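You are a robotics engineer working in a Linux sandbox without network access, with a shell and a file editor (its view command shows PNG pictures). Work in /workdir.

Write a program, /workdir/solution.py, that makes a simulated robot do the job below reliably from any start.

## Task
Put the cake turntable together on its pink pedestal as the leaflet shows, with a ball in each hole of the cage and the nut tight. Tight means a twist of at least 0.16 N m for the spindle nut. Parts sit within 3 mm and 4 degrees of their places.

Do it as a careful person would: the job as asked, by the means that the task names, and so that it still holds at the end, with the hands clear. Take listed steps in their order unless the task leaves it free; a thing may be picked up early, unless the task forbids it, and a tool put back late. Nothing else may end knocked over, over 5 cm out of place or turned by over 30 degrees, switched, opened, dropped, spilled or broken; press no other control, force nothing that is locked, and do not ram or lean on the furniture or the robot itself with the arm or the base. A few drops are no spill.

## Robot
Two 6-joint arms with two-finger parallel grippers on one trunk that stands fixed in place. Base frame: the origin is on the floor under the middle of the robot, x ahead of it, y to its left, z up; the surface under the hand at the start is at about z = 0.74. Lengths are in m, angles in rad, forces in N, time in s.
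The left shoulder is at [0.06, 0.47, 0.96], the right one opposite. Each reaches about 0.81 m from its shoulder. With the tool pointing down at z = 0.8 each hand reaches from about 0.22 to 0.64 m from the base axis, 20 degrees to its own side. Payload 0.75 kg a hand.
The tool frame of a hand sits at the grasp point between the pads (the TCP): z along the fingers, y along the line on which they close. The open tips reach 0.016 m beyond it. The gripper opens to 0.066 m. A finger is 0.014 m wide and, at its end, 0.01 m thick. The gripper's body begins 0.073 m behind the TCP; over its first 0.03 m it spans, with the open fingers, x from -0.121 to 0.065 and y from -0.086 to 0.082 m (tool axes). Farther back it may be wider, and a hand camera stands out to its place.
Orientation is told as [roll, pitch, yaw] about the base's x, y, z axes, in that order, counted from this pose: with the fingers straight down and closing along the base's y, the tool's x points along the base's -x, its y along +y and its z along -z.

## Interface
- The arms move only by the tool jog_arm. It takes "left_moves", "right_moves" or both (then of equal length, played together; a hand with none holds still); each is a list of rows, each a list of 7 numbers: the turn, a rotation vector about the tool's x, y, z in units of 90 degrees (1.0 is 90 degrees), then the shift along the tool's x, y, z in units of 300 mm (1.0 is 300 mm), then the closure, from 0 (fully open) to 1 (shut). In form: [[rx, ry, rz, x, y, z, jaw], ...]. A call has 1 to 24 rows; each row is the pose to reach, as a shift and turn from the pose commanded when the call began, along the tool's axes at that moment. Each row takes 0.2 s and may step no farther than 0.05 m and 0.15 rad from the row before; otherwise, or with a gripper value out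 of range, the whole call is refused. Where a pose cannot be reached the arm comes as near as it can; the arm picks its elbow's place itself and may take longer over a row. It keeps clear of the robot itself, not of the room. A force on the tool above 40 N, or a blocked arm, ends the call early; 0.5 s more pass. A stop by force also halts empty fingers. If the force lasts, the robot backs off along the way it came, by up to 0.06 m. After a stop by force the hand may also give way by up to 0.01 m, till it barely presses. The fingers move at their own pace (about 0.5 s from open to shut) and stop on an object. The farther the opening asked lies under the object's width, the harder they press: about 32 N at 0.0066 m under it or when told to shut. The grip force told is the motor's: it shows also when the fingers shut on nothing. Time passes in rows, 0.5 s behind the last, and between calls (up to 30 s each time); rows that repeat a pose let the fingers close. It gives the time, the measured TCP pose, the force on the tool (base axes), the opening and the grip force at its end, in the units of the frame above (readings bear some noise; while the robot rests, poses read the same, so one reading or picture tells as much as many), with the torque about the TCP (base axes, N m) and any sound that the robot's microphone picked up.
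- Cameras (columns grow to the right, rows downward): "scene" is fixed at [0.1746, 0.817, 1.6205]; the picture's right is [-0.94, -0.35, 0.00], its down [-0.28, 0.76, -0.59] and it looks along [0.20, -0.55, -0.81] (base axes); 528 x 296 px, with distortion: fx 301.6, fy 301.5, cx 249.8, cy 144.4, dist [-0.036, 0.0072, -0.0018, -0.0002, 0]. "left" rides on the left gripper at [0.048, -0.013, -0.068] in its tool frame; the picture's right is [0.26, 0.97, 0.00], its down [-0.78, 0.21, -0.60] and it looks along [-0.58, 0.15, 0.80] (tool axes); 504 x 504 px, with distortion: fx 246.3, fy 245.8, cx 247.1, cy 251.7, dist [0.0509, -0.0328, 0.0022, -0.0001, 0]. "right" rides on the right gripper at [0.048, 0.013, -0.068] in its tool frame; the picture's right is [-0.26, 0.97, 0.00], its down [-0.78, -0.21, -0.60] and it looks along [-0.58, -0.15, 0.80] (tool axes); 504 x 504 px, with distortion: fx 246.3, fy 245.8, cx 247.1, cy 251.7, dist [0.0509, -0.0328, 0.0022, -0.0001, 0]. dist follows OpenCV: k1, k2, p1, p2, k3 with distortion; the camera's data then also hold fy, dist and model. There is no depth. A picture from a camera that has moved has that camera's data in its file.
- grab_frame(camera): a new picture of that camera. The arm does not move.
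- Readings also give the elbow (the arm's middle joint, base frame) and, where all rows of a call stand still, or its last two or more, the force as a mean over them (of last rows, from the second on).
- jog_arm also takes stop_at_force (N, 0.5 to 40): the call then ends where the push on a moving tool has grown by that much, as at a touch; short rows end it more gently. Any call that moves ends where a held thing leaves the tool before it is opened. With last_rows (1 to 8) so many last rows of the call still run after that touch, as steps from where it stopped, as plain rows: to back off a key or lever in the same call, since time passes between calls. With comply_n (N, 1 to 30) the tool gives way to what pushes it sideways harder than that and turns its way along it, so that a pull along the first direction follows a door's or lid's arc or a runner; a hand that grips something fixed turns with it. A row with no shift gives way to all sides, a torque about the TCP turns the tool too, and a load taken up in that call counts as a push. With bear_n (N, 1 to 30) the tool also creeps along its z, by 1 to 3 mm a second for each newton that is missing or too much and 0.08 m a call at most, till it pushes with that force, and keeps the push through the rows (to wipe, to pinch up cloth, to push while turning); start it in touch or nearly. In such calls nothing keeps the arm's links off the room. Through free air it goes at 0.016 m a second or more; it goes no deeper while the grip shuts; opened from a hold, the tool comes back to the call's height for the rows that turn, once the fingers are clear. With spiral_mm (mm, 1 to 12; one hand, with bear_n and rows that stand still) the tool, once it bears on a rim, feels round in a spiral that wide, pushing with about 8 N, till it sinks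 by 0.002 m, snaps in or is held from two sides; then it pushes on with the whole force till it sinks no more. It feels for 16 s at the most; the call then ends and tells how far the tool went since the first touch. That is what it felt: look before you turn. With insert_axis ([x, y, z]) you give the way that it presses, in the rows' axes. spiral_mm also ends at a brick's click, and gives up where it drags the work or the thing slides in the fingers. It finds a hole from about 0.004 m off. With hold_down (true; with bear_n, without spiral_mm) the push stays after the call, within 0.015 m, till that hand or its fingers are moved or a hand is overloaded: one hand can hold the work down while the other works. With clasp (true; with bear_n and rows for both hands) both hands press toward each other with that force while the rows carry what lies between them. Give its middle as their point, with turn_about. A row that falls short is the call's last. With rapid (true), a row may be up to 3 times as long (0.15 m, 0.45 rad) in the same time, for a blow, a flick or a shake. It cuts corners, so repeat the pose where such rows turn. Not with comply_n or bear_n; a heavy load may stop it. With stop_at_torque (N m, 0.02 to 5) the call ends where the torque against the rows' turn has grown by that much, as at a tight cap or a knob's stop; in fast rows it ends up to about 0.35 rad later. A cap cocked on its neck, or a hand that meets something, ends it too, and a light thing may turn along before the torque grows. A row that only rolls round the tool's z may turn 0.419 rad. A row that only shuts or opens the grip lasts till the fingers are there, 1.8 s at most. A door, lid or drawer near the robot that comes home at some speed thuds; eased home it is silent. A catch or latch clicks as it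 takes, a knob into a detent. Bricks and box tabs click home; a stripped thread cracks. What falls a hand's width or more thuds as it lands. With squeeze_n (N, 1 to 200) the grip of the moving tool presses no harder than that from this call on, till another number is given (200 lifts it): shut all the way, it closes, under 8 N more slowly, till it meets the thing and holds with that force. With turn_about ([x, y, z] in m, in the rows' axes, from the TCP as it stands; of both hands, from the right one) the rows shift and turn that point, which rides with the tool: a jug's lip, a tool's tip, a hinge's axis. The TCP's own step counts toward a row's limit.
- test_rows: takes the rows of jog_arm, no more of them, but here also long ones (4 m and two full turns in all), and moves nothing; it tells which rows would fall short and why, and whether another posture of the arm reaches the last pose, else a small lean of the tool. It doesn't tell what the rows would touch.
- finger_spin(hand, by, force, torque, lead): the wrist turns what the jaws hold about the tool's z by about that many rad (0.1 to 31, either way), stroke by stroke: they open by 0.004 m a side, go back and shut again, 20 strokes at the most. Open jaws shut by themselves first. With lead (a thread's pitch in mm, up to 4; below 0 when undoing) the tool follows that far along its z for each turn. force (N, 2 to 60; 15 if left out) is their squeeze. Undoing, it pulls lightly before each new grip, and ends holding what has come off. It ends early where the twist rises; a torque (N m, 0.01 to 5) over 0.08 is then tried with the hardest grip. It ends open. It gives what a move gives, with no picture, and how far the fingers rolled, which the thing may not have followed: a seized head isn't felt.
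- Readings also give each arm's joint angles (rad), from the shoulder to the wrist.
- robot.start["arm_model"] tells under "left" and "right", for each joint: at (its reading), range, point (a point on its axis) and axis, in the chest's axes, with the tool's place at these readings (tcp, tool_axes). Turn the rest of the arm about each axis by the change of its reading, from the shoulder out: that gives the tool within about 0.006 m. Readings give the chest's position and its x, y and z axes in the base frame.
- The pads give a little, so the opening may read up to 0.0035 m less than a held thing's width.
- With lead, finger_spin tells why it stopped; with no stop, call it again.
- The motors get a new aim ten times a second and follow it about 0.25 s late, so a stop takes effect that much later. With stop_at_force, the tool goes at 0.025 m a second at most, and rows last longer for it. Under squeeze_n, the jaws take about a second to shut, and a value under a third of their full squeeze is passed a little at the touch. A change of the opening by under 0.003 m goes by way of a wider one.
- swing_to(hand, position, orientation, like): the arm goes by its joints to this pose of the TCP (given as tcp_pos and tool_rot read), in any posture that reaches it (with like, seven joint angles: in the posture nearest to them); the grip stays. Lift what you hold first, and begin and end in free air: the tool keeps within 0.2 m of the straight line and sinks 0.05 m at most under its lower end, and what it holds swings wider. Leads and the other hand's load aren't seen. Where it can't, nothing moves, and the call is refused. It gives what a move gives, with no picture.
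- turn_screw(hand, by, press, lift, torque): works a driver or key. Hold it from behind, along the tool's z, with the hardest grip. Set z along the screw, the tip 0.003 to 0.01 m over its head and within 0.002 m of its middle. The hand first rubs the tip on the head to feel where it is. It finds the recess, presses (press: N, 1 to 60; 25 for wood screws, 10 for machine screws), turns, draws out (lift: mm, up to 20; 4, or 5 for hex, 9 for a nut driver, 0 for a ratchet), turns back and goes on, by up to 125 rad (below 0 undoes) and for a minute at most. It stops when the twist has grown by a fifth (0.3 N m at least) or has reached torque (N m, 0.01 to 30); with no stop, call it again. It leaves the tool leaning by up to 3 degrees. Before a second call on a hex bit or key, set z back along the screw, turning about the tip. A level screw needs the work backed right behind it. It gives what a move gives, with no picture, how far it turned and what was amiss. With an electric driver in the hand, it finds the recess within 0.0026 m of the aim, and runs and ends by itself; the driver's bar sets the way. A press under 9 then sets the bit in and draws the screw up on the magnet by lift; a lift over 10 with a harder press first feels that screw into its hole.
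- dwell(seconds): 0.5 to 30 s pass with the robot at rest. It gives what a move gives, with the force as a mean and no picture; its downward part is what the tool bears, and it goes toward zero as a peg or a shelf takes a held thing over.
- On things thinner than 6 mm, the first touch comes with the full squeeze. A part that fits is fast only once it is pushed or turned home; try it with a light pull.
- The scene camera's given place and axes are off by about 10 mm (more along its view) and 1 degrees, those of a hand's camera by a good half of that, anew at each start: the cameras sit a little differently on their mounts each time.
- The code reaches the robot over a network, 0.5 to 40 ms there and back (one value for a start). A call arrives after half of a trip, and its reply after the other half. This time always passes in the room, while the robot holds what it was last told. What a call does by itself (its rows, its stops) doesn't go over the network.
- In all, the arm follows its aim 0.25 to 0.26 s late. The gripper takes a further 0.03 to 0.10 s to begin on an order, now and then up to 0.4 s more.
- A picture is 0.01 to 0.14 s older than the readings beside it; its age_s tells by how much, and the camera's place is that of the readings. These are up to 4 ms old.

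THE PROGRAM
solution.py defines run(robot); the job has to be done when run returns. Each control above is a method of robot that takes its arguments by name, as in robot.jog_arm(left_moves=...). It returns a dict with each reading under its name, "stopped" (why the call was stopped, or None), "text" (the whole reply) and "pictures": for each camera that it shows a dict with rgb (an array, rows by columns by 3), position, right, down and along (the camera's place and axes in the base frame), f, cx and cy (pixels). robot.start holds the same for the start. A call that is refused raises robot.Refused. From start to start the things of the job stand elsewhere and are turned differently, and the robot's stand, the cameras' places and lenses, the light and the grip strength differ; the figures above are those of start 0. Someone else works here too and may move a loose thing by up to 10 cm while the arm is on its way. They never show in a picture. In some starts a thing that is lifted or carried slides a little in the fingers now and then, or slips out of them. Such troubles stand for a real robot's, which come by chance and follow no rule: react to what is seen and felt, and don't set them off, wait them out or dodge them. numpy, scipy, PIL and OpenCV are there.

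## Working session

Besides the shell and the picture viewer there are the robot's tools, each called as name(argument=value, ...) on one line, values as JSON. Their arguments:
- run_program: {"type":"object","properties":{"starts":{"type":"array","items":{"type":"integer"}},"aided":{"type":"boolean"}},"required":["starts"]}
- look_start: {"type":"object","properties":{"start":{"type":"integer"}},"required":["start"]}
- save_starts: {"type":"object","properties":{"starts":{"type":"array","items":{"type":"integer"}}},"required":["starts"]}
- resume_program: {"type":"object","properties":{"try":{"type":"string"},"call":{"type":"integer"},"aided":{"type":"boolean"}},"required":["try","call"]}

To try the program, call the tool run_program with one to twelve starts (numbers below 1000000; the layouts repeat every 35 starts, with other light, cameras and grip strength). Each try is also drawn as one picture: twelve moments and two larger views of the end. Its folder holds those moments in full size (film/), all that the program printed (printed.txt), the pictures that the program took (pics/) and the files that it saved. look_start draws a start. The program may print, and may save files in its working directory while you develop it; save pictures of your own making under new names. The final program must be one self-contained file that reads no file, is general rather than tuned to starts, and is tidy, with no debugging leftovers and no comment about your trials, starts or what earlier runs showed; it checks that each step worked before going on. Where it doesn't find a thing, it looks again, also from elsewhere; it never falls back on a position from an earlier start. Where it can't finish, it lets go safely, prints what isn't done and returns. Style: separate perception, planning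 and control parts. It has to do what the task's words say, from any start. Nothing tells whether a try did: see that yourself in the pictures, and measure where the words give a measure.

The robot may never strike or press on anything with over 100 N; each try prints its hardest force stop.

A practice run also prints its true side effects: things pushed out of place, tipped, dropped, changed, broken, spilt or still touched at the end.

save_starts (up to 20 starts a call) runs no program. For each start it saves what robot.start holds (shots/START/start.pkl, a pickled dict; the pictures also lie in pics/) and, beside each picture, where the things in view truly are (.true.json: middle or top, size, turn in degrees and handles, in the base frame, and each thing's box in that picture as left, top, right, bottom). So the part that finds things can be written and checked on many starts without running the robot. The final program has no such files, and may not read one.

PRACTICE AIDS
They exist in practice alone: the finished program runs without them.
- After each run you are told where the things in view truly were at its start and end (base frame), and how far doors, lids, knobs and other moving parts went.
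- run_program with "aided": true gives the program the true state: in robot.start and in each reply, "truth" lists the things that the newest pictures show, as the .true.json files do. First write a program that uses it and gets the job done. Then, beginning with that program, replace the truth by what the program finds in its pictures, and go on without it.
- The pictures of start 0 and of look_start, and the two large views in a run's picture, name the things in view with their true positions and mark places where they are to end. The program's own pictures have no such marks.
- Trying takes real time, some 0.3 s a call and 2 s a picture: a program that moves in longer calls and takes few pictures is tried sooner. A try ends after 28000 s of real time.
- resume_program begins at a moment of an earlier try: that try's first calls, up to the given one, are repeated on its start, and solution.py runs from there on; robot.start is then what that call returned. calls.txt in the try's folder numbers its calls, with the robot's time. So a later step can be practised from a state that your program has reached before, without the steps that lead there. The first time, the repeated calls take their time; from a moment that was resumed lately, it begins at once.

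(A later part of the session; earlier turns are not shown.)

```bash
cd /workdir; cat dev/cam.py dev/off.py dev/fing.py dev/jm.py dev/sheet.py dev/zoom.py
```

```text
import numpy as np, cv2
from xlib import *
class Cam:
    def __init__(s,pic):
        s.rgb=pic['rgb']; s.p=np.array(pic['position'],float)
        s.R=Rot.from_matrix(np.array([pic['right'],pic['down'],pic['along']]).T).as_matrix()
        s.K=np.array([[pic['f'],0,pic['cx']],[0,pic['fy'],pic['cy']],[0,0,1]]); s.d=np.array(pic['dist'],float)
    def projc(s,X):
        z=np.maximum(X[...,2],1e-4); x=X[...,0]/z;y=X[...,1]/z; r2=np.minimum(x*x+y*y,3); k1,k2,p1,p2,k3=s.d
        f=1+k1*r2+k2*r2*r2
        u=x*f+2*p1*x*y+p2*(r2+2*x*x); v=y*f+p1*(r2+2*y*y)+2*p2*x*y
        return np.stack([s.K[0,0]*u+s.K[0,2],s.K[1,1]*v+s.K[1,2]],-1)
    def proj(s,X): return s.projc((np.asarray(X)-s.p)@s.R)
    def rayc(s,uv):
        n=cv2.undistortPointsIter(np.asarray(uv,float).reshape(-1,1,2),s.K,s.d,None,None,(3,30,1e-9)).reshape(-1,2)
        return np.c_[n,np.ones(len(n))]
def circ(c,r,z,n=90):
    a=np.arange(n)*2*np.pi/n
    return np.c_[c[0]+r*np.cos(a),c[1]+r*np.sin(a),np.full(n,z)]
import sys; sys.path.insert(0,'/workdir/dev')
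from cam import *; from sheet import *
from scipy.optimize import least_squares
np.set_printoptions(precision=2,suppress=True,linewidth=200)
def chans(rgb):
    f=cv2.GaussianBlur(rgb.astype(np.float32),(0,0),.7); R,G,B=f[...,0],f[...,1],f[...,2]; m=(R+G+B)/3+10
    return f,dict(pink=np.clip(((R+B)/2-G)/m*5,0,1),red=np.clip((R-G)/m*4-.2,0,1),green=np.clip((G-(R+B)/2)/m*3,0,1),dark=np.clip(2.2-(m-10)/45,0,1),lum=m/80,none=None)
def samp(img,P): return cv2.remap(img,P[...,0].astype(np.float32),P[...,1].astype(np.float32),cv2.INTER_LINEAR,borderMode=cv2.BORDER_REPLICATE)
def search(f,ch,sign,uv,n,reach,mask=None):
    t=np.arange(-reach-2,reach+2.01,.5); P=uv[:,None]+t[None,:,None]*n[:,None]
    pr=samp(f,P); d=np.linalg.norm(pr[:,2:]-pr[:,:-2],axis=2)[:,3:-3]; tt=t[4:-4]
    sc=d.copy()
    if ch is not None:
        c=samp(ch,P); st=(c[:,8:]-c[:,:-8])*sign; sc=sc*np.clip(st*3-.2,0,1)
    sc=sc*np.exp(-.5*(tt/reach)**2)
    pk=np.zeros_like(d,bool); pk[:,1:-1]=(d[:,1:-1]>=d[:,2:])&(d[:,1:-1]>d[:,:-2]); sc=sc*pk
    k=np.clip(sc.argmax(1),1,len(tt)-2); i=np.arange(len(k)); a,b,c_=d[i,k-1],d[i,k],d[i,k+1]
    off=tt[k]+.5*np.clip(.5*(a-c_)/np.minimum(a-2*b+c_,-1e-6),-1,1)
    q=uv+off[:,None]*n; ok=(sc[i,k]>3)&(q>3).all(1)&(q<500).all(1)
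    if mask is not None: ok&=samp(mask,q[None])[0]<.5
    return q,ok
def fingermask(rgbs):
    m=(np.median(np.array([r.max(2) for r in rgbs]),0)<75).astype(np.uint8)
    n,l=cv2.connectedComponents(m); m=np.isin(l,[l[300,60],l[450,420]]).astype(np.uint8)
    return cv2.dilate(m,np.ones((9,9))).astype(np.float32)
def blocked(X,C,solids):
    b=np.zeros(len(X),bool); d=C-X
    for c,r,z0,z1 in solids:
        dz=np.where(abs(d[:,2])<1e-9,1e-9,d[:,2]); ta=(z0-X[:,2])/dz; tb=(z1-X[:,2])/dz
        lo=np.clip(np.minimum(ta,tb),0,1); hi=np.clip(np.maximum(ta,tb),0,1); o=X[:,:2]-c[:2]
        t=np.clip(-(o*d[:,:2]).sum(1)/(d[:,:2]**2).sum(1),lo,hi)
        b|=(hi>lo)&(np.linalg.norm(o+t[:,None]*d[:,:2],axis=1)<r)
    return b
def ring(c,r,z,n=120):
    a=np.arange(n)*2*np.pi/n; N=np.c_[np.cos(a),np.sin(a),0*a]
    return np.r_[c[:2],z]+r*N,np.c_[-N[:,1],N[:,0],0*a],N
def sides(c,r,z0,z1,C,n=12):
    d=C[:2]-c[:2]; D=np.linalg.norm(d); a=np.arctan2(d[1],d[0]); b=np.arccos(min(1,r/D))
    N=np.repeat([[np.cos(a+s*b),np.sin(a+s*b),0] for s in(1,-1)],n,0); X=np.r_[c[:2],0]+r*N; X[:,2]=np.tile(np.linspace(z0,z1,n),2)
    return X,np.tile([0,0,1.],(2*n,1)),N
def sphere(c,r,C,n=24):
    d=C-c; D=np.linalg.norm(d); d=d/D; e=np.cross(d,[0,.1,1]); e/=np.linalg.norm(e); g=np.cross(d,e); a=np.arange(n)*2*np.pi/n
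    N=np.outer(np.cos(a),e)+np.outer(np.sin(a),g)
    return c+d*r*r/D+r*np.sqrt(1-r*r/D/D)*N,np.cross(d,N),N
def normals(cam,X,T,N):
    uv=cam.proj(X); t=cam.proj(X+1e-4*T)-uv; t/=np.linalg.norm(t,axis=1)[:,None]+1e-12; n=np.c_[t[:,1],-t[:,0]]
    n*=np.where(((cam.proj(X+1e-4*N)-uv)*n).sum(1)<0,-1,1)[:,None]
    return uv,n
from off import *
import copy
NOM={'left':([.048,-.013,-.068],[[.26,.97,0],[-.78,.21,-.6],[-.58,.15,.8]]),'right':([.048,.013,-.068],[[-.26,.97,0],[-.78,-.21,-.6],[-.58,-.15,.8]])}
def fedges(F,w):
    hw,a,b,c,t0,ya,yb,e=F; X=[];T=[];N=[]
    for s in(1,-1):
        y=s*w/2; t=np.linspace(.15,.85,8)[:,None]
        A=np.array([hw,y+s*ya,.016]); B=np.array([-hw,y+s*yb,.016])
        X.append(A+t*(B-A)); T+=[[1,0,0]]*8; N+=[[0,-s*(w>.04),1]]*8
        t=np.linspace(.003,.05,24)[:,None]; d=np.array([-a,s*e,-1]); X.append(B+t*d); T+=[d]*24; N+=[[-1,-s,0]]*24
        t=np.linspace(.003,.036,20)[:,None]; d=np.array([b,s*c,-1]); X.append(A+[0,s*t0,0]+t*d); T+=[d]*20; N+=[[1,s*.3,1]]*20
    return np.vstack(X),np.array(T,float),np.array(N,float)
def moved(c0,x):
    c=copy.copy(c0); c.p=c0.p+x[:3]; c.R=rv(x[3:])@c0.R; return c
def meas(c,f,ch,F,w,reach):
    X,T,N=fedges(F,w); uv,n=normals(c,X,T,N); q,ok=search(f,ch,-1,uv,n,reach); return q,n,ok
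def res(c,M,F,w): return ((c.proj(fedges(F,w)[0])-M[0])*M[1]).sum(1)[M[2]]
PR=np.array([.004]*3+[.008]*3)
def fit(c0,f,ch,F,w,x):
    for reach in (36,24,14,8,4,3):
        M=meas(moved(c0,x),f,ch,F,w,reach)
        x=least_squares(lambda x:np.r_[res(moved(c0,x),M,F,w),x/PR*reach/3],x,loss='cauchy',f_scale=reach/5,x_scale=PR,max_nfev=8).x
    return x
items=[]
def add(pic,h,R,p,ws):
    c=Cam(pic[0]); c.R=R.T@c.R; c.p=R.T@(c.p-p); it=[]
    for q,w in zip(pic,ws):
        f=cv2.GaussianBlur(q['rgb'].astype(np.float32),(0,0),.7); it.append((f,np.clip(2.6-f.max(2)/40,0,1),w))
    items.append((h,c,it))
P=pics('runs/005_start0'); r=P[0]['r']; add([P[k]['pic']['left'] for k in(0,1,2)],'left',rpy2R(r['left_tool_rot']),np.array(r['left_tcp_pos']),[.066,.0328,.0161])
for s in range(1,35):
    d=pickle.load(open(f'shots/{s}/start.pkl','rb'))
    for h in NOM: add([d['pictures'][h]],h,rpy2R(d[h+'_tool_rot']),np.array(d[h+'_tcp_pos']),[.066])
for h in NOM:
    cs=[c for k,c,_ in items if k==h]; pm=np.mean([c.p for c in cs],0); Rm=Rot.from_matrix([c.R for c in cs]).mean()
    print(h,pm*1e3,np.std([c.p for c in cs],0)*1e3,np.round(Rm.as_matrix().T,4).tolist())
    for c in cs: c.p=pm; c.R=Rm.as_matrix()
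F=np.array([.0055,.18,.25,.3,.0005,0,0,.04]); Xs=[np.zeros(6) for _ in items]
for it in range(3):
    Xs=[fit(c,*i[0][:2],F,i[0][2],x*(it>2)) for (h,c,i),x in zip(items,Xs)]
    good=[]
    for reach in (12,6,3):
        Ms=[[meas(moved(c,x),f,ch,F,w,reach) for f,ch,w in i] for (h,c,i),x in zip(items,Xs)]
        for _ in range(3):
            H=np.zeros((8,8)); g=np.zeros(8); back=[]
            for (h,c,i),x,M in zip(items,Xs,Ms):
                fn=lambda v:np.concatenate([res(moved(c,v[:6]),m,v[6:],a[2]) for m,a in zip(M,i)])
                v=np.r_[x,F]; r0=fn(v); J=np.array([(fn(v+1e-6*e)-r0)/1e-6 for e in np.eye(14)]).T
                wt=1/(1+(r0/(reach/8))**2)*(np.median(abs(r0))<reach/4); A=J.T@(J*wt[:,None]); b=-J.T@(wt*r0)
                A[:6,:6]+=np.diag(1/PR**2); b[:6]-=x/PR**2; Ai=np.linalg.inv(A[:6,:6])
                H+=A[6:,6:]-A[6:,:6]@Ai@A[:6,6:]; g+=b[6:]-A[6:,:6]@Ai@b[:6]; back.append((Ai@b[:6],Ai@A[:6,6:],np.median(abs(r0))))
            H+=np.diag(1/np.array([.01,1,1,1,.002,.002,.002,1])**2)
            dF=np.linalg.solve(H,g); F=F+dF; Xs=[x+a-B@dF for x,(a,B,_) in zip(Xs,back)]
    m=np.array([b[2] for b in back]); ok=m<.3
    print(np.round(F,5).tolist(),np.median(m),ok.sum(),np.mean(np.array(Xs)[ok],0)*1e3,np.std(np.array(Xs)[ok],0)*1e3)
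print(Xs[0]*1e3,m[0]); pickle.dump((F,Xs),open('/tmp/fx.pkl','wb')); print(np.corrcoef(np.array(Xs)[ok].T))
ims=[]
for k,j in [(0,0),(0,1),(0,2),(int(m.argmax()),0)]:
    h,c,i=items[k]; im=np.uint8(255*np.clip(i[j][0][:,:,::-1]/160,0,1)**.7).copy()
    for u in moved(c,Xs[k]).proj(fedges(F,i[j][2])[0]): cv2.circle(im,tuple(np.int32(u*8)),8,(0,0,255),-1,cv2.LINE_AA,3)
    ims.append(im)
sheet(ims,'view/a.png',4)
from off import *
out=pickle.load(open('/tmp/poses.pkl','rb'))
cp=np.array([.0475,-.0126,-.0677]); cR=Rot.from_matrix(np.array([[0.2561,0.9666,0],[-0.7757,0.2056,-0.5967],[-0.5769,0.1527,0.8024]]).T).as_matrix()
for st,D in out.items():
    Q=[ik('left',d[0],d[1]) for d in D]
    def res(x,mode):
        o=[]
        for d,q in zip(D,Q):
            p,R=fk('left',q+x[:6]+mode*np.r_[0,x[12]*np.sin(q[1]+A1)+x[12]*np.sin(q[1]+q[2]),x[13]*np.sin(q[1]+q[2]),0,x[14]*np.sin(q[1]+q[2]+q[4]),0])
            o.append(np.r_[(p+R@(cp+x[6:9])+mode*x[15:18]-d[2])*1e3,lg(R@rv(x[9:12])@cR@d[3].T)*57.3*3])
        return np.r_[np.concatenate(o),x[:6]/.1,x[6:9]/.02,x[9:12]/.01,x[12:15]/.05,x[15:]/.02]
    for mode in (0,1):
        r=least_squares(res,np.zeros(18),args=(mode,),x_scale=.001); e=r.fun[:-18].reshape(-1,6)/[1,1,1,3,3,3]
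        print(st,mode,'dq',r.x[:6]*57.3,'mount',r.x[6:9]*1e3,r.x[9:12]*57.3,'sag',r.x[12:15]*57.3,'base',r.x[15:]*1e3,'rms',e.std(0),abs(e).max(0))
import pickle,sys,cv2,numpy as np
def sheet(ims,out,cols=3,sc=1):
    ims=[cv2.resize(i,None,fx=sc,fy=sc,interpolation=cv2.INTER_CUBIC if sc>1 else cv2.INTER_AREA) if sc!=1 else i for i in ims]
    H=max(i.shape[0] for i in ims);W=max(i.shape[1] for i in ims)
    rows=(len(ims)+cols-1)//cols; S=np.zeros((rows*H,cols*W,3),np.uint8)
    for k,i in enumerate(ims): S[k//cols*H:k//cols*H+i.shape[0],k%cols*W:k%cols*W+i.shape[1]]=i
    cv2.imwrite(out,S)
def pics(run):
    L=pickle.load(open(run+'/log.pkl','rb'))
    return [e for e in L if e['pic']]
if __name__=='__main__':
    P=pics(sys.argv[1]); idx=eval(sys.argv[2]); ims=[]
    for k in idx:
        e=P[k]; im=list(e['pic'].values())[0]['rgb'][:,:,::-1].copy()
        cv2.putText(im,f"{k} {e['tag'][4:]}",(5,20),0,.6,(0,255,255),2); ims.append(im)
    sheet(ims,'view/a.png',int(sys.argv[3]) if len(sys.argv)>3 else 3,float(sys.argv[4]) if len(sys.argv)>4 else 1)
import sys; sys.path.insert(0,'dev')
from sheet import *
def crop(im,x,y,w,sc,gam=1):
    c=cv2.getRectSubPix(im,(w,w),(x-.5,y-.5)); c=np.uint8(255*(c/255.)**gam)
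    return cv2.resize(c,None,fx=sc,fy=sc,interpolation=cv2.INTER_CUBIC)
if __name__=='__main__':
    P=pics(sys.argv[1]); ims=[]
    for k,x,y,w,*g in eval(sys.argv[2]):
        im=list(P[k]['pic'].values())[0]['rgb'][:,:,::-1].copy()
        c=crop(im,x,y,w,480/w,g[0] if g else 1); cv2.putText(c,f'{k} ({x},{y}) w{w}',(5,20),0,.6,(0,255,255),2); ims.append(c)
    sheet(ims,'view/a.png',int(sys.argv[3]) if len(sys.argv)>3 else 3)
```

View /workdir/start0/pics/000_scene.png

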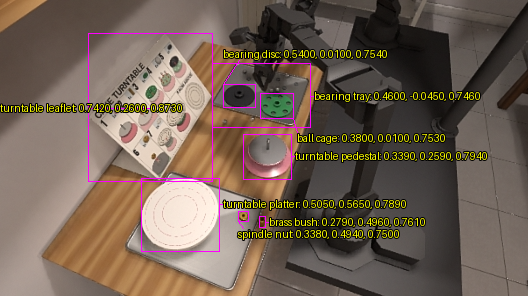

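```bash
cd /workdir; python3 dev/sheet.py runs/005_start0 "range(2,14)" 4 0.8; cp view/a.png view/b.png; python3 dev/sheet.py runs/005_start0 "range(14,26)" 4 0.8; cat shots/0/pics/000_scene.true.json | python3 -c "
import json,sys
d=json.load(sys.stdin)
for t in (d if isinstance(d,list) else d.get('things',d)): print(t)"
```

```text
{'name': 'turntable pedestal', 'centre': [0.339, 0.259, 0.794], 'size': [0.17, 0.17, 0.109], 'yaw': 121.0, 'tilt': 0, 'foot_top_z': [0.74, 0.849], 'box': [243, 134, 291, 179]}
{'name': 'brass bush', 'centre': [0.279, 0.496, 0.761], 'size': [0.018, 0.018, 0.041], 'yaw': -35.0, 'tilt': 0, 'foot_top_z': [0.74, 0.781], 'box': [259, 216, 265, 227]}
{'name': 'ball cage', 'centre': [0.38, 0.01, 0.753], 'size': [0.128, 0.128, 0.018], 'yaw': -90.0, 'tilt': 0, 'foot_top_z': [0.744, 0.761], 'box': [260, 93, 293, 118]}
{'name': 'steel ball', 'centre': [0.403, -0.073, 0.753], 'size': [0.019, 0.019, 0.019], 'yaw': -52.0, 'tilt': 27, 'foot_top_z': [0.739, 0.768]}
{'name': 'steel ball', 'centre': [0.54, 0.161, 0.749], 'size': [0.019, 0.019, 0.019], 'yaw': -116.0, 'tilt': 0, 'foot_top_z': [0.74, 0.759]}
{'name': 'steel ball', 'centre': [0.445, 0.112, 0.749], 'size': [0.019, 0.019, 0.019], 'yaw': 119.0, 'tilt': 0, 'foot_top_z': [0.74, 0.759]}
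{'name': 'steel ball', 'centre': [0.425, -0.061, 0.753], 'size': [0.019, 0.019, 0.019], 'yaw': -113.0, 'tilt': 26, 'foot_top_z': [0.739, 0.768]}
{'name': 'steel ball', 'centre': [0.57, -0.13, 0.753], 'size': [0.019, 0.019, 0.019], 'yaw': -156.0, 'tilt': 0, 'foot_top_z': [0.744, 0.763]}
{'name': 'steel ball', 'centre': [0.386, -0.168, 0.753], 'size': [0.019, 0.019, 0.019], 'yaw': -80.0, 'tilt': 0, 'foot_top_z': [0.744, 0.763]}
{'name': 'bearing disc', 'centre': [0.54, 0.01, 0.754], 'size': [0.128, 0.128, 0.021], 'yaw': -90.0, 'tilt': 0, 'foot_top_z': [0.744, 0.765], 'box': [223, 84, 255, 107]}
{'name': 'turntable platter', 'centre': [0.505, 0.565, 0.789], 'size': [0.22, 0.22, 0.039], 'yaw': -90.0, 'tilt': 0, 'foot_top_z': [0.77, 0.809], 'box': [141, 178, 219, 251]}
{'name': 'spindle nut', 'centre': [0.338, 0.494, 0.75], 'size': [0.028, 0.028, 0.013], 'yaw': -76.0, 'tilt': 0, 'foot_top_z': [0.744, 0.757], 'box': [238, 211, 248, 221]}
{'name': 'bearing tray', 'centre': [0.46, -0.045, 0.746], 'size': [0.28, 0.34, 0.012], 'yaw': -90.0, 'tilt': 0, 'foot_top_z': [0.74, 0.752], 'box': [212, 63, 310, 127]}
{'name': 'turntable leaflet', 'centre': [0.742, 0.26, 0.873], 'size': [0.42, 0.193, 0.265], 'yaw': -90.0, 'tilt': 0, 'foot_top_z': [0.74, 1.005], 'box': [88, 33, 212, 181]}
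```

View /workdir/view/b.png

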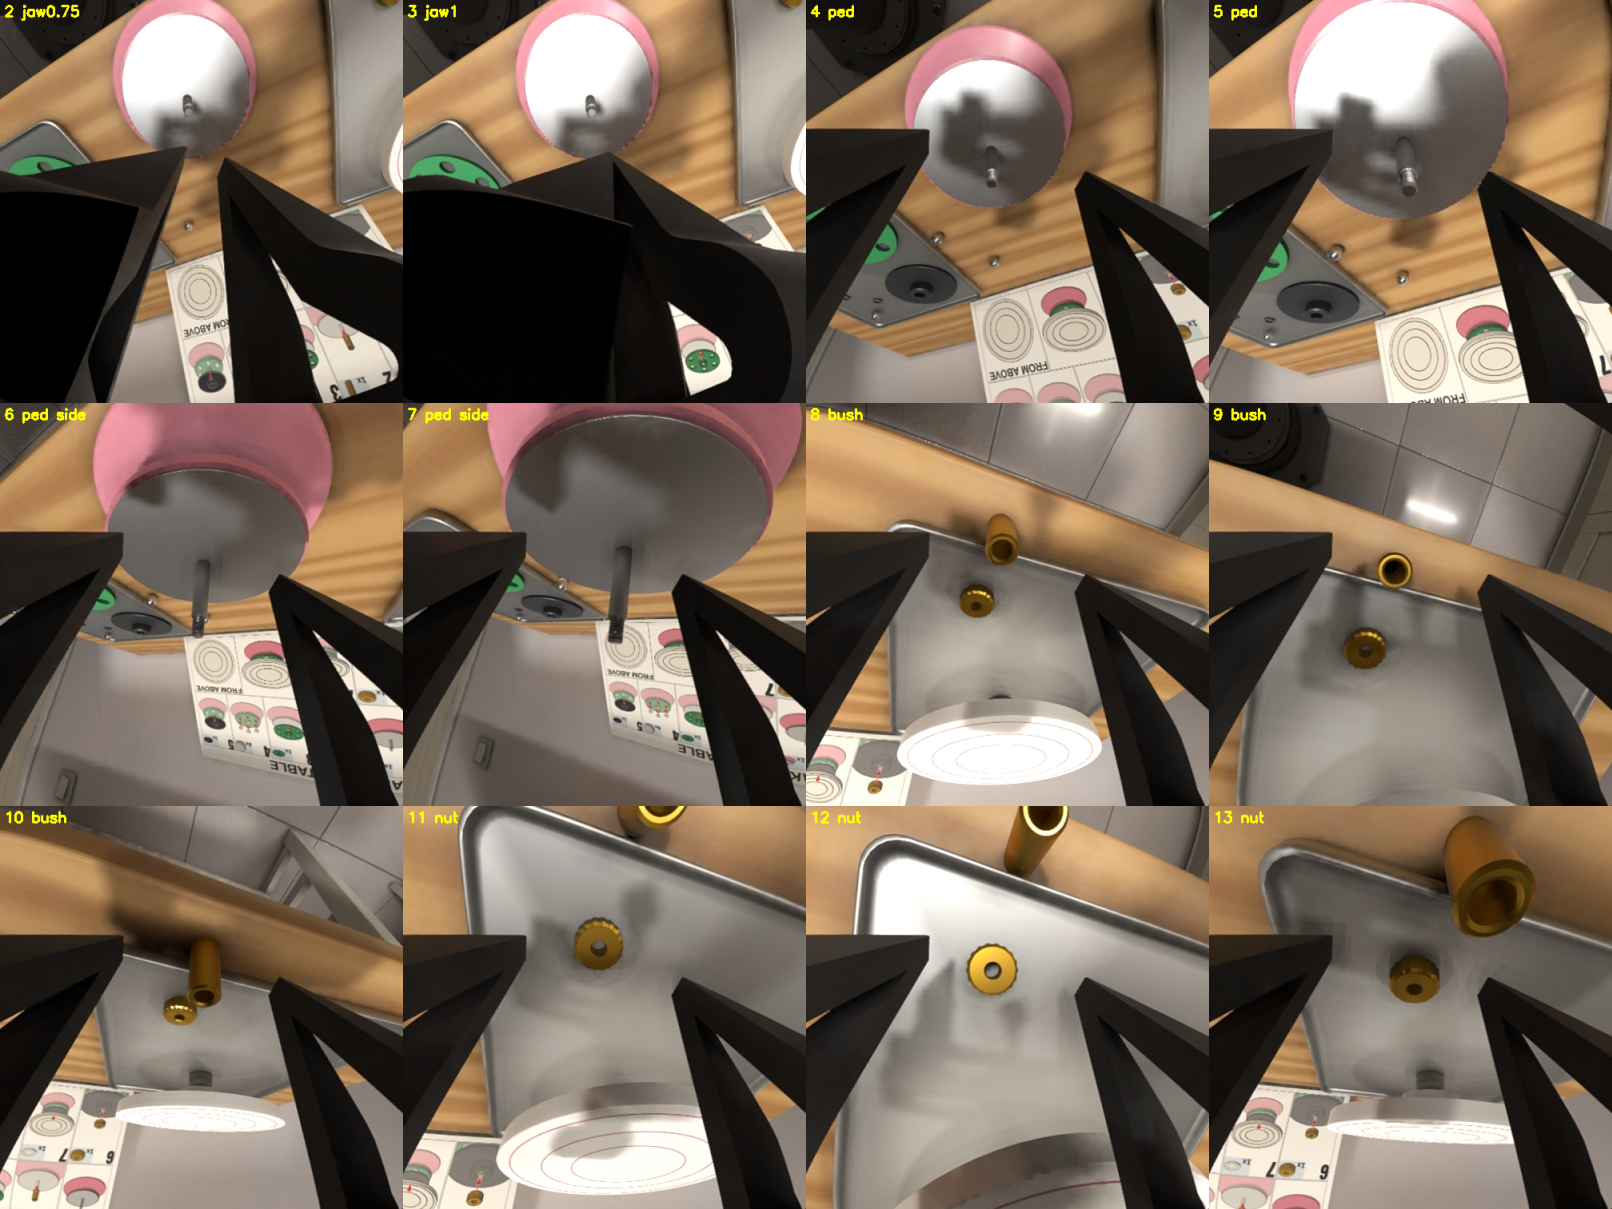

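View /workdir/view/a.png

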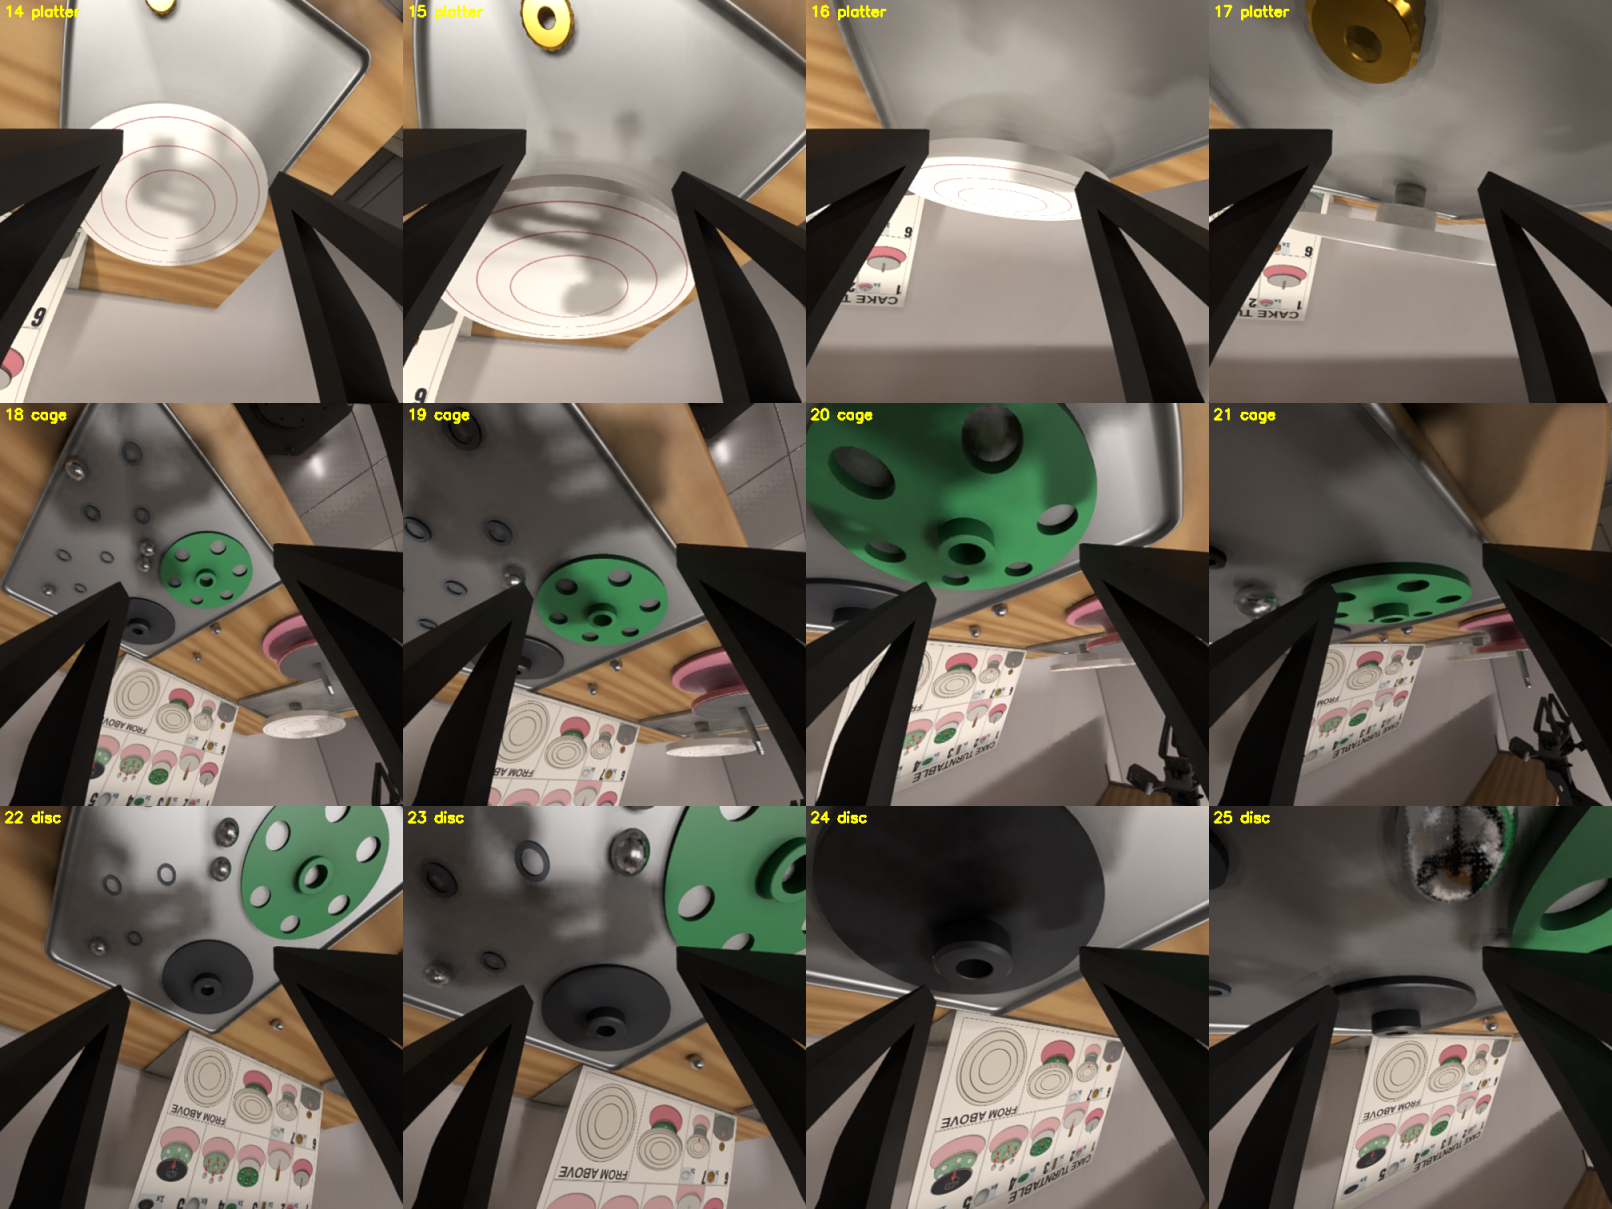

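```bash
cd /workdir; df -h . | tail -1; cat > dev/truth.py <<'E'
import json,glob,numpy as np
def layout(s):
    seen={};out=[]
    for f in sorted(glob.glob(f'/workdir/shots/{s%35}/pics/*.true.json')):
        d=json.load(open(f)); d=d if isinstance(d,list) else d.get('things',d)
        for t in d:
            k=(t['name'],tuple(t['centre']))
            if k not in seen: seen[k]=1; out.append(t)
    return out
def where(s,n): return [np.array(t['centre']) for t in layout(s) if n in t['name']]
if __name__=='__main__':
    L=np.array([.06,.47]);R=np.array([.06,-.47])
    for s in range(35):
        T=layout(s); g=lambda n:[t for t in T if n in t['name']]
        d=lambda t:'%2.0f/%2.0f'%(100*np.linalg.norm(t['centre'][:2]-L),100*np.linalg.norm(t['centre'][:2]-R))
        xy=lambda t:'%d,%d'%(round(t['centre'][0]*100),round(t['centre'][1]*100))
        print(s,'ped',*map(xy,g('pedestal')),*map(d,g('pedestal')),'cage',*map(xy,g('cage')),*map(d,g('cage')),'disc',*map(d,g('disc')),'tray',[(xy(t),int(t['yaw'])) for t in g('tray')],'pl',*map(xy,g('platter')[:1]),[t['centre'][2] for t in g('platter')[:1]],'lf',[(xy(t),int(t['yaw'])) for t in g('leaflet')],'b',*map(d,g('steel')))
E
python3 dev/truth.py | tr -d "[]()'"; python3 - <<'E'
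import pickle
d=pickle.load(open('/workdir/shots/3/start.pkl','rb')); print(d.keys()); print({k:v for k,v in d['pictures']['left'].items() if k!='rgb'}); print(d['arm_model']['left'])
E
```

```text
/dev/vda        252G  1.7G   80G   3% /
0 ped 34,26 35/78 cage 38,1 56/58 disc 66/68 tray 46,-4, -90 pl 50,56 0.789 lf 74,26, -90 b 64/52 57/79 53/70 64/55 79/61 72/44
1 ped 40,28 39/82 cage 40,1 57/59 disc 70/68 tray 46,-4, -90 pl 49,56 0.789 lf  b 53/73 40/64 63/49 82/47 76/34 61/80
2 ped 46,34 42/90 cage 38,6 52/62 disc 63/72 tray 46,0, -90 pl 42,72 0.763 lf  b 74/47 52/78 46/57 69/38 78/49 45/76
3 ped 50,30 47/88 cage 43,6 55/65 disc 67/75 tray 51,0, -90, 50,63, -94 pl 54,63 0.789 lf 80,33, -91 b 61/52 54/53 71/57 73/46 49/58 80/64
4 ped 35,30 33/82 cage 36,1 55/56 disc 69/66 tray 46,-4, -90, 45,57, -90 pl 50,57 0.789 lf 75,29, -90 b 83/50 63/41 66/42 45/70 85/53 78/37
5 ped 51,18 54/79 cage 38,-9 64/50 disc 74/61 tray 46,-14, -90, 46,46, -90 pl 50,46 0.789 lf 75,21, -90 b 78/45 47/63 61/43 44/62 87/35 74/32
6 ped 47,16 52/75 cage 43,-13 70/50 disc 81/62 tray 51,-20, -90 pl 54,43 0.789 lf  b 66/64 86/36 64/80 54/52 57/62
7 ped 45,10 54/69 cage 43,-14 71/50 disc 81/62 tray 51,-20, -90, 50,42, -92 pl 41,50 0.763 lf  b 88/49 91/33 69/38 60/47 68/79 71/71
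8 ped 37,17 43/71 cage 32,-9 61/46 disc 71/57 tray 41,-14, -90 pl 46,46 0.789 lf 69,16, -90 b 88/40 72/34 62/76 78/48 75/40 88/52
9 ped 47,27 45/85 cage 43,1 59/61 disc 70/72 tray 51,-4, -90 pl 53,57 0.789 lf  b 69/50 87/56 85/52 50/70 68/87 43/68
10 ped 44,12 51/70 cage 38,-9 64/50 disc 74/61 tray 46,-14, -90, 46,46, -89 pl 50,47 0.789 lf  b 44/60 85/30 84/47 81/54 55/48 90/42
11 ped 43,25 43/81 cage 38,1 56/58 disc 66/68 tray 46,-4, -90 pl 49,60 0.789 lf  b 77/35 28/77 73/59 77/59 79/66 55/71
12 ped 43,14 50/72 cage 43,-9 67/53 disc 77/65 tray 51,-14, -90 pl 53,51 0.789 lf  b 98/55 69/76 91/57 85/34 92/64 75/48
13 ped 54,23 53/84 cage 43,-4 63/57 disc 76/67 tray 51,-10, -90 pl 55,55 0.789 lf  b 88/60 83/59 96/69 54/63 82/41 62/45
14 ped 40,29 38/83 cage 38,1 56/58 disc 66/68 tray 46,-4, -90 pl 49,58 0.789 lf  b 81/63 67/45 84/47 68/39 41/67 76/39
15 ped 48,28 46/86 cage 34,1 54/56 disc 65/67 tray 44,-4, -91 pl 37,67 0.763 lf 74,26, -90 b 65/47 85/68 68/42 75/40 85/52 72/50
16 ped 46,21 48/79 cage 38,-4 60/54 disc 69/66 tray 46,-10, -90 pl 37,51 0.763 lf  b 51/64 61/73 57/70 85/41 80/58 76/55
17 ped 36,7 50/62 cage 38,-19 73/43 disc 82/56 tray 46,36, -90, 46,-24, -90 pl 50,36 0.789 lf 74,6, -90 b 76/67 104/53 99/46 67/38 95/49 96/56
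18 ped 48,19 50/78 cage 36,-4 59/52 disc 68/64 tray 45,-8, -89 pl 41,60 0.763 lf  b 42/72 78/30 83/41 86/46 89/53 73/44
19 ped 46,24 46/82 cage 38,1 56/58 disc 66/68 tray 46,-4, -90 pl 49,59 0.789 lf 74,26, -90 b 54/49 41/63 82/44 78/36 63/86 88/60
20 ped 54,13 58/76 cage 43,-7 65/54 disc 77/65 tray 51,46, -90, 51,-14, -90 pl 56,46 0.789 lf 79,16, -90 b 89/39 89/65 86/55 44/68 88/46 79/46
21 ped 56,20 57/84 cage 43,1 59/61 disc 70/72 tray 51,-4, -90 pl 43,68 0.763 lf  b 40/72 78/59 72/60 68/40 82/44 44/73
22 ped 36,28 36/81 cage 38,1 56/58 disc 66/68 tray 46,-4, -90 pl 38,67 0.763 lf  b 57/82 47/85 74/52 77/60 83/45 63/78
23 ped 43,22 45/78 cage 37,-4 59/53 disc 70/64 tray 46,-10, -90 pl 40,60 0.763 lf  b 86/48 57/71 83/37 62/40 75/38 77/49
24 ped 37,23 39/76 cage 38,0 57/56 disc 66/68 tray 46,-4, -90, 45,58, -90 pl 38,49 0.763 lf 75,22, -90 b 75/63 61/78 86/55 52/83 80/63 76/41
25 ped 49,23 49/82 cage 38,-1 57/56 disc 68/67 tray 46,-6, -90 pl 50,52 0.789 lf  b 71/41 74/60 86/49 78/64 83/58 80/55
26 ped 38,28 37/81 cage 39,6 53/62 disc 63/72 tray 46,0, -90, 45,63, -87 pl 37,60 0.763 lf  b 73/37 79/49 67/56 57/90 76/70 75/44
27 ped 49,36 44/93 cage 38,11 48/66 disc 61/76 tray 46,6, -90 pl 41,77 0.763 lf 74,36, -90 b 70/63 68/59 71/49 36/81 68/68 73/67
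28 ped 32,7 48/60 cage 37,-20 74/41 disc 82/54 tray 45,-26, -92 pl 49,37 0.789 lf  b 59/65 59/44 68/65 88/45 96/50 71/69
29 ped 40,14 48/70 cage 38,-9 64/50 disc 76/62 tray 46,-14, -90 pl 49,46 0.789 lf 74,16, -90 b 91/51 60/44 84/45 86/29 65/39 60/62
30 ped 39,14 47/69 cage 38,-9 64/50 disc 74/61 tray 46,-14, -90 pl 50,46 0.789 lf  b 84/31 73/32 91/68 54/62 62/78 86/54
31 ped 44,29 42/85 cage 38,1 56/58 disc 66/68 tray 46,-4, -90 pl 50,56 0.789 lf 74,26, -90 b 84/58 56/46 85/49 77/41 73/64 68/51
32 ped 49,27 47/85 cage 38,6 52/62 disc 63/73 tray 46,0, -90 pl 38,68 0.763 lf  b 36/69 74/58 65/38 76/47 79/64 66/47
33 ped 47,15 53/74 cage 38,-9 64/50 disc 74/61 tray 46,-14, -90 pl 49,49 0.789 lf  b 90/57 78/46 56/59 93/45 56/48 62/63
34 ped 48,31 46/88 cage 38,6 52/62 disc 63/72 tray 46,0, -90 pl 39,69 0.763 lf 75,29, -90 b 59/48 61/88 43/70 73/45 67/52 61/43
dict_keys(['stopped', 'text', 'time', 'left_tcp_pos', 'left_tool_rot', 'left_wrist_force', 'left_ft_torque', 'left_width', 'left_grasp_force', 'left_joint angles', 'left_elbow', 'right_tcp_pos', 'right_tool_rot', 'right_wrist_force', 'right_ft_torque', 'right_width', 'right_grasp_force', 'right_joint angles', 'right_elbow', 'chest position', 'chest axes', 'pictures', 'arm_model'])
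{'position': array([0.3353, 0.2918, 1.0672]), 'right': array([-0.2552,  0.9668,  0.0084]), 'down': array([0.7823, 0.2014, 0.5893]), 'along': array([ 0.5681,  0.157 , -0.8078]), 'f': 246.3, 'cx': 247.1, 'cy': 251.7, 'fy': 245.8, 'dist': array([ 0.0509, -0.0328,  0.0022, -0.0001,  0.    ]), 'model': 'radial', 'age_s': 0.041}
{'at': [0.47438, 0.03822, 0.0, 1.72945, -0.00017, 1.38719, 0.47054], 'range': [[-3.05433, 3.05433], [-1.81514, 1.22173], [0.0, 0.0], [0.03491, 3.10669], [-3.05433, 3.05433], [-1.8326, 2.19911], [-3.05433, 3.05433]], 'point': [[0.06, 0.47, -0.048], [0.06, 0.47, 0.0], [0.06, 0.47, 0.0], [0.1231, 0.4376, 0.2975], [0.2976, 0.348, 0.2584], [0.3848, 0.3032, 0.2388], [0.3836, 0.3039, 0.1341]], 'axis': [[0.0, 0.0, -1.0], [0.4567, 0.8896, 0.0], [0.0, 0.0, 0.0], [0.4567, 0.8896, 0.0], [-0.8724, 0.4479, 0.1956], [0.4568, 0.8896, 0.0002], [0.0117, -0.0062, 0.9999]], 'slides': [False, False, False, False, False, False, False], 'tcp': [0.3826, 0.3045, 0.0391], 'tool_axes': [[-0.9999, 0.003, 0.0109], [0.0031, 1.0, 0.0062], [-0.0109, 0.0062, -0.9999]]}
```

```bash
mkdir -p /workdir/src && cd /workdir && cat > src/a_geometry.py <<'E'
"""Puts the cake turntable together: bush, cage, six balls, disc, nut and platter, in that order.

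The joint readings are some degrees off, so each arm is first calibrated with its own camera. Every
part is then found by fitting its outline to the pictures, and is measured again once it is held.

Parts of this file: geometry, perception, planning, control, and the job itself.
Poses are 4 x 4 matrices in the base frame; lengths are in m and angles in rad.
"""
import itertools
from dataclasses import dataclass, field

import cv2
import numpy as np
from scipy.optimize import least_squares
from scipy.spatial.transform import Rotation

# ======================================================================================================
# Geometry
# ======================================================================================================

TABLE = 0.740
DOWN = np.diag([-1.0, 1.0, -1.0])
UP = np.array([0.0, 0.0, 1.0])
norm = np.linalg.norm
inv = np.linalg.inv


class Trouble(Exception):
    """A step could not be done."""


def rot_y(angle):
    c, s = np.cos(angle), np.sin(angle)
    return np.array([[c, 0, s], [0, 1, 0], [-s, 0, c]])


def rot_z(angle):
    c, s = np.cos(angle), np.sin(angle)
    return np.array([[c, -s, 0], [s, c, 0], [0, 0, 1]])


def pose(position=(0, 0, 0), rotation=np.eye(3)):
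    matrix = np.eye(4)
    matrix[:3, :3], matrix[:3, 3] = rotation, position
    return matrix


def twist(six):
    """The pose made of a shift and a rotation vector."""
    return pose(six[:3], cv2.Rodrigues(np.array(six[3:6], float))[0])


def untwist(matrix):
    return np.r_[matrix[:3, 3], Rotation.from_matrix(matrix[:3, :3]).as_rotvec()]


def apply(matrix, points):
    return np.asarray(points) @ matrix[:3, :3].T + matrix[:3, 3]


def shifted(matrix, by):
    return pose(matrix[:3, 3] + by, matrix[:3, :3])


def attitude(heading, lean=0.0, roll=0.0):
    """A tool that points down, leaned toward the heading and then rolled about its own axis."""
    return rot_z(heading) @ rot_y(-lean) @ DOWN @ rot_z(roll)


def unit(vectors):
    return vectors / (norm(vectors, axis=-1, keepdims=True) + 1e-12)


def compass(count, first=0.0):
    """Level unit vectors, evenly spread."""
    angles = first + np.arange(count) * 2 * np.pi / count
    return np.c_[np.cos(angles), np.sin(angles), np.zeros(count)]


class Kinematics:
    """One arm's chain, and how far its true joint angles lie from the ones it reports."""

    UPPER, FORE, HAND = np.array([0.0595, 0.0, 0.3]), 0.3, 0.1997
    LOW = np.array([-2.9, -1.7, 0.2, -2.9, 0.15, -2.9])
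    HIGH = np.array([2.9, 1.17, 3.0, 2.9, 2.1, 2.9])

    def __init__(self, shoulder, sign):
        self.shoulder, self.sign = np.array(shoulder, float), sign
        self.errors = np.zeros(9)

    def forward(self, joints):
        rotation = rot_z(self.sign * joints[0]) @ rot_y(joints[1])
        elbow = self.shoulder + rotation @ self.UPPER
        rotation = rotation @ rot_y(joints[2])
        wrist = elbow + self.FORE * rotation[:, 2]
        rotation = rotation @ rot_z(self.sign * joints[3]) @ rot_y(joints[4]) @ rot_z(self.sign * joints[5])
        return pose(wrist + self.HAND * rotation[:, 2], rotation)

    def inverse(self, tool):
        """Joint angles with the elbow up and the wrist bent forward, or None beyond the reach."""
        wrist = tool[:3, 3] - self.HAND * tool[:3, 2] - self.shoulder
        upper, crank = norm(self.UPPER), np.arctan2(self.UPPER[0], self.UPPER[2])
        cosine = (wrist @ wrist - upper ** 2 - self.FORE ** 2) / (2 * upper * self.FORE)
        if abs(cosine) > 1:
            return None
        bend, waist = np.arccos(cosine), np.arctan2(wrist[1], wrist[0])
        lift = np.arctan2(norm(wrist[:2]), wrist[2]) - np.arctan2(self.FORE * np.sin(bend), upper + self.FORE * cosine)
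        rest = (rot_z(waist) @ rot_y(lift + bend)).T @ tool[:3, :3]
        return np.array([self.sign * waist, lift - crank, bend + crank, self.sign * np.arctan2(rest[1, 2], rest[0, 2]),
                         np.arccos(np.clip(rest[2, 2], -1, 1)), self.sign * np.arctan2(rest[2, 1], -rest[2, 0])])

    def slip(self, joints, errors):
        """True minus reported angles: an offset of each joint, and give under the arm's own weight."""
        fore = joints[1] + joints[2]
        levers = np.sin([joints[1] + 0.2, fore])
        along, across = np.cos(joints[4]), np.sin(joints[4])
        pitch = np.sin(fore) * along + np.cos(fore) * across * np.cos(joints[3])
        swing = -np.sin(fore) * across * np.sin(joints[3])
        give = errors[6:]
        return errors[:6] + [0, give[0] * levers.sum(), give[1] * levers[1], give[2] * swing, give[2] * pitch, 0]

    def true_pose(self, joints, errors=None):
        return self.forward(joints + self.slip(joints, self.errors if errors is None else errors))

    def joints_for(self, tool):
        """The reported angles at which the tool truly stands at this pose, or None."""
        true = self.inverse(tool)
        if true is None:
            return None
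        return true - self.slip(true - self.slip(true, self.errors), self.errors)

    def reaches(self, tool):
        joints = self.joints_for(tool)
        return joints is not None and (joints > self.LOW).all() and (joints < self.HIGH).all() and joints[2] > 0.6

    def heading_to(self, point):
        return np.arctan2(point[1] - self.shoulder[1], point[0] - self.shoulder[0])

    def between(self, first, last, share):
        """Joint angles part of the way along a straight line of the tool."""
        joints = first + share * (last - first)
        place = (1 - share) * self.forward(first)[:3, 3] + share * self.forward(last)[:3, 3]
        straight = self.inverse(pose(place, self.forward(joints)[:3, :3]))
        return joints if straight is None else straight
E
cat > src/d_control.py <<'E'


# ======================================================================================================
# Control
# ======================================================================================================

class Arm:
    """Moves one arm to true poses in spite of its soft, sticking joints."""

    PLAY = np.array([0.002, 0.010, 0.010, 0.003, 0.007, 0.003])  # half of each joint's friction band
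    OPEN = 0.066

    def __init__(self, robot, hand):
        self.robot, self.hand = robot, hand
        model = robot.start["arm_model"][hand]
        self.chain = Kinematics(np.add(robot.start["chest position"], model["point"][1]), model["axis"][0][2])
        self.jaw = 0.0
        self.read(robot.start)
        self.goal, self.aim, self.side = self.joints.copy(), self.joints.copy(), np.zeros(6)

    def read(self, reply):
        self.reply = reply
        rotation = Rotation.from_euler("xyz", reply[self.hand + "_tool_rot"]).as_matrix() @ DOWN
        self.reported = pose(reply[self.hand + "_tcp_pos"], rotation)
        self.joints = self.chain.inverse(self.reported)
        self.width = reply[self.hand + "_width"]

    @property
    def tool(self):
        return self.chain.true_pose(self.joints)

    def anchor(self):
        """Gives the motors an aim that is known outright, just above where the hand stands."""
        aim = shifted(self.reported, 0.02 * UP)
        angles = Rotation.from_matrix(aim[:3, :3] @ DOWN).as_euler("xyz")
        self.read(self.robot.swing_to(hand=self.hand, position=aim[:3, 3].tolist(), orientation=angles.tolist(),
                                      like=list(self.reply[self.hand + "_joint angles"])))
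        self.goal, self.aim, self.side = self.joints.copy(), self.chain.inverse(aim), np.zeros(6)

    def follow(self, path, **options):
        """Runs through joint angles, adding to the aim what each reversal loses to friction.

        Returns why the robot stopped on the way, or None."""
        for first in range(0, len(path), 24):
            origin, lag, rows = inv(self.chain.forward(self.aim)), self.joints - self.aim, []
            for joints in path[first:first + 24]:
                side = np.clip(self.side + (joints - self.goal) / 0.0005, -1, 1)
                self.aim = self.aim + joints - self.goal + self.PLAY * (side - self.side)
                self.goal, self.side = joints, side
                step = untwist(origin @ self.chain.forward(self.aim))
                rows.append([*map(float, step[3:] / (np.pi / 2)), *map(float, step[:3] / 0.3), self.jaw])
            self.read(self.robot.jog_arm(**{self.hand + "_moves": rows}, **options))
            if self.reply["stopped"]:
                self.goal, self.aim, self.side = self.joints.copy(), self.joints - lag, np.zeros(6)
                return self.reply["stopped"]
        return None

    def line(self, first, last, pace):
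        """Joint angles of the rows along a straight line; it starts and ends slowly."""
        way = untwist(inv(self.chain.forward(first)) @ self.chain.forward(last))
        length = max(norm(way[:3]) / pace, max(norm(way[3:]), abs(last - first)[3:].sum() * 0.8) / min(0.09, 6 * pace))
        count = int(np.ceil(length)) + (3 if length > 1 else 1)
        steps = np.minimum(1, np.minimum(np.arange(1, count + 1) / 2, np.arange(count, 0, -1) ** 2 / 12))
        return [self.chain.between(first, last, share) for share in np.cumsum(steps) / steps.sum()]

    def glide(self, *tools, pace=0.026, **options):
        """Goes on from the last goal through the poses, without regard to where the arm has got to."""
        path = [self.goal]
        for tool in tools:
            joints = self.chain.joints_for(tool)
            if joints is None:
                raise Trouble(f"the {self.hand} hand does not reach there")
            path += self.line(path[-1], joints, pace)
        return self.follow(path[1:] + path[-1:], **options)

    def move(self, *tools, pace=0.026):
        """Goes through free air, making up for what the arm fell short of before."""
        self.goal = self.joints.copy()
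        return self.glide(*tools, pace=pace)

    def settle(self, tool, within=0.0004, tries=6):
        for _ in range(tries):
            miss = untwist(inv(self.tool) @ tool)
            if norm(miss[:3]) < within and norm(miss[3:]) < 15 * within:
                return True
            self.move(tool, pace=0.004)
        return False

    def set_opening(self, width, **options):
        self.jaw = float(np.clip(1 - width / self.OPEN, 0, 1))
        return self.follow([self.goal] * 4, **options)
E
cat > dev/rec.py <<'E'


# ---------------------------------------------------------------- dev harness
import pickle as _pk, time as _tm, traceback as _tb
class Recorder:
    def __init__(s,robot):
        s._r=robot; s.start=robot.start; s.Refused=robot.Refused; s.calls=[('start',{},s._pack(robot.start))]
    def _pack(s,r):
        r=dict(r)
        if r.get('pictures'): r['pictures']={k:{**v,'rgb':cv2.imencode('.png',v['rgb'],[cv2.IMWRITE_PNG_COMPRESSION,1])[1]} for k,v in r['pictures'].items()}
        return r
    def __getattr__(s,n):
        def f(**kw):
            r=getattr(s._r,n)(**kw); s.calls.append((n,kw,s._pack(r))); return r
        return f
    def note(s,tag,**kw): s.calls.append(('note',tag,kw))
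    def save(s): _pk.dump(s.calls,open('log.pkl','wb'))
E
cat > dev/x5.py <<'E'

def run(robot):
    robot=Recorder(robot)
    try:
        rng=np.random.default_rng(int(abs(robot.start['left_tcp_pos'][0])*1e4))
        arms={h:Arm(robot,h) for h in('left','right')}
        for a in arms.values(): a.anchor()
        park=lambda a:pose([.3,-a.chain.sign*.55,1.02],attitude(0))
        ped=[np.array(t['centre']) for t in robot.start['truth'] if 'pedestal' in t['name']]
        arms['right'].move(park(arms['right']))
        V={'left':[(.38,.10,1,-.5,-.1),(.52,.10,1,-.4,.2),(.38,.33,1,-.3,-.15),(.56,.33,1,0,0),(.56,.6,1,0,0),(.37,.6,1,.3,-.15),(.42,.5,.96,1.1,.1),(.42,.42,.98,-1.4,.1),(.42,.2,.97,-1.6,.3),(.42,.12,.98,1.1,0)],
           'right':[(.38,-.3,1,0,-.15),(.56,-.3,1,0,0),(.55,-.08,1,.3,.1),(.38,-.05,1,.4,-.15),(.42,.06,.98,.9,.3),(.42,-.2,.96,1.6,.2),(.42,0,.97,-1.1,0),(.36,-.1,.93,.3,.4)]}
        errs=[]
        for h,a in arms.items():
            T=[pose(v[:3],attitude(*v[3:])) for v in V[h]]
            if h=='left' and ped:
                for roll in(-2.2,-1.1,0,1.1,2.2): T.append(pose([*ped[0][:2],.96],attitude(a.chain.heading_to(ped[0]),0,roll)))
            for k,t in enumerate(T):
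                if not a.chain.reaches(t): print('unreach',h,k); continue
                st=a.move(t)
                e=[norm(a.tool[:3,3]-t[:3,3])]
                if st: print(st)
                if k%3==0:
                    a.move(shifted(t,-.015*UP),pace=.004); t=shifted(t,-.015*UP); e.append(norm(a.tool[:3,3]-t[:3,3]))
                    for i in range(4):
                        a.settle(t,.0001,1); e.append(norm(a.tool[:3,3]-t[:3,3]))
                    errs.append(e)
                robot.grab_frame(camera=h)
            a.move(park(a))
        print(np.round(np.array(errs).T*1e3,1))
    except Exception: _tb.print_exc()
    robot.save()
E
cat src/a_geometry.py src/d_control.py dev/rec.py dev/x5.py > solution.py; python3 -c "import solution"
```

```text
(no output)
```

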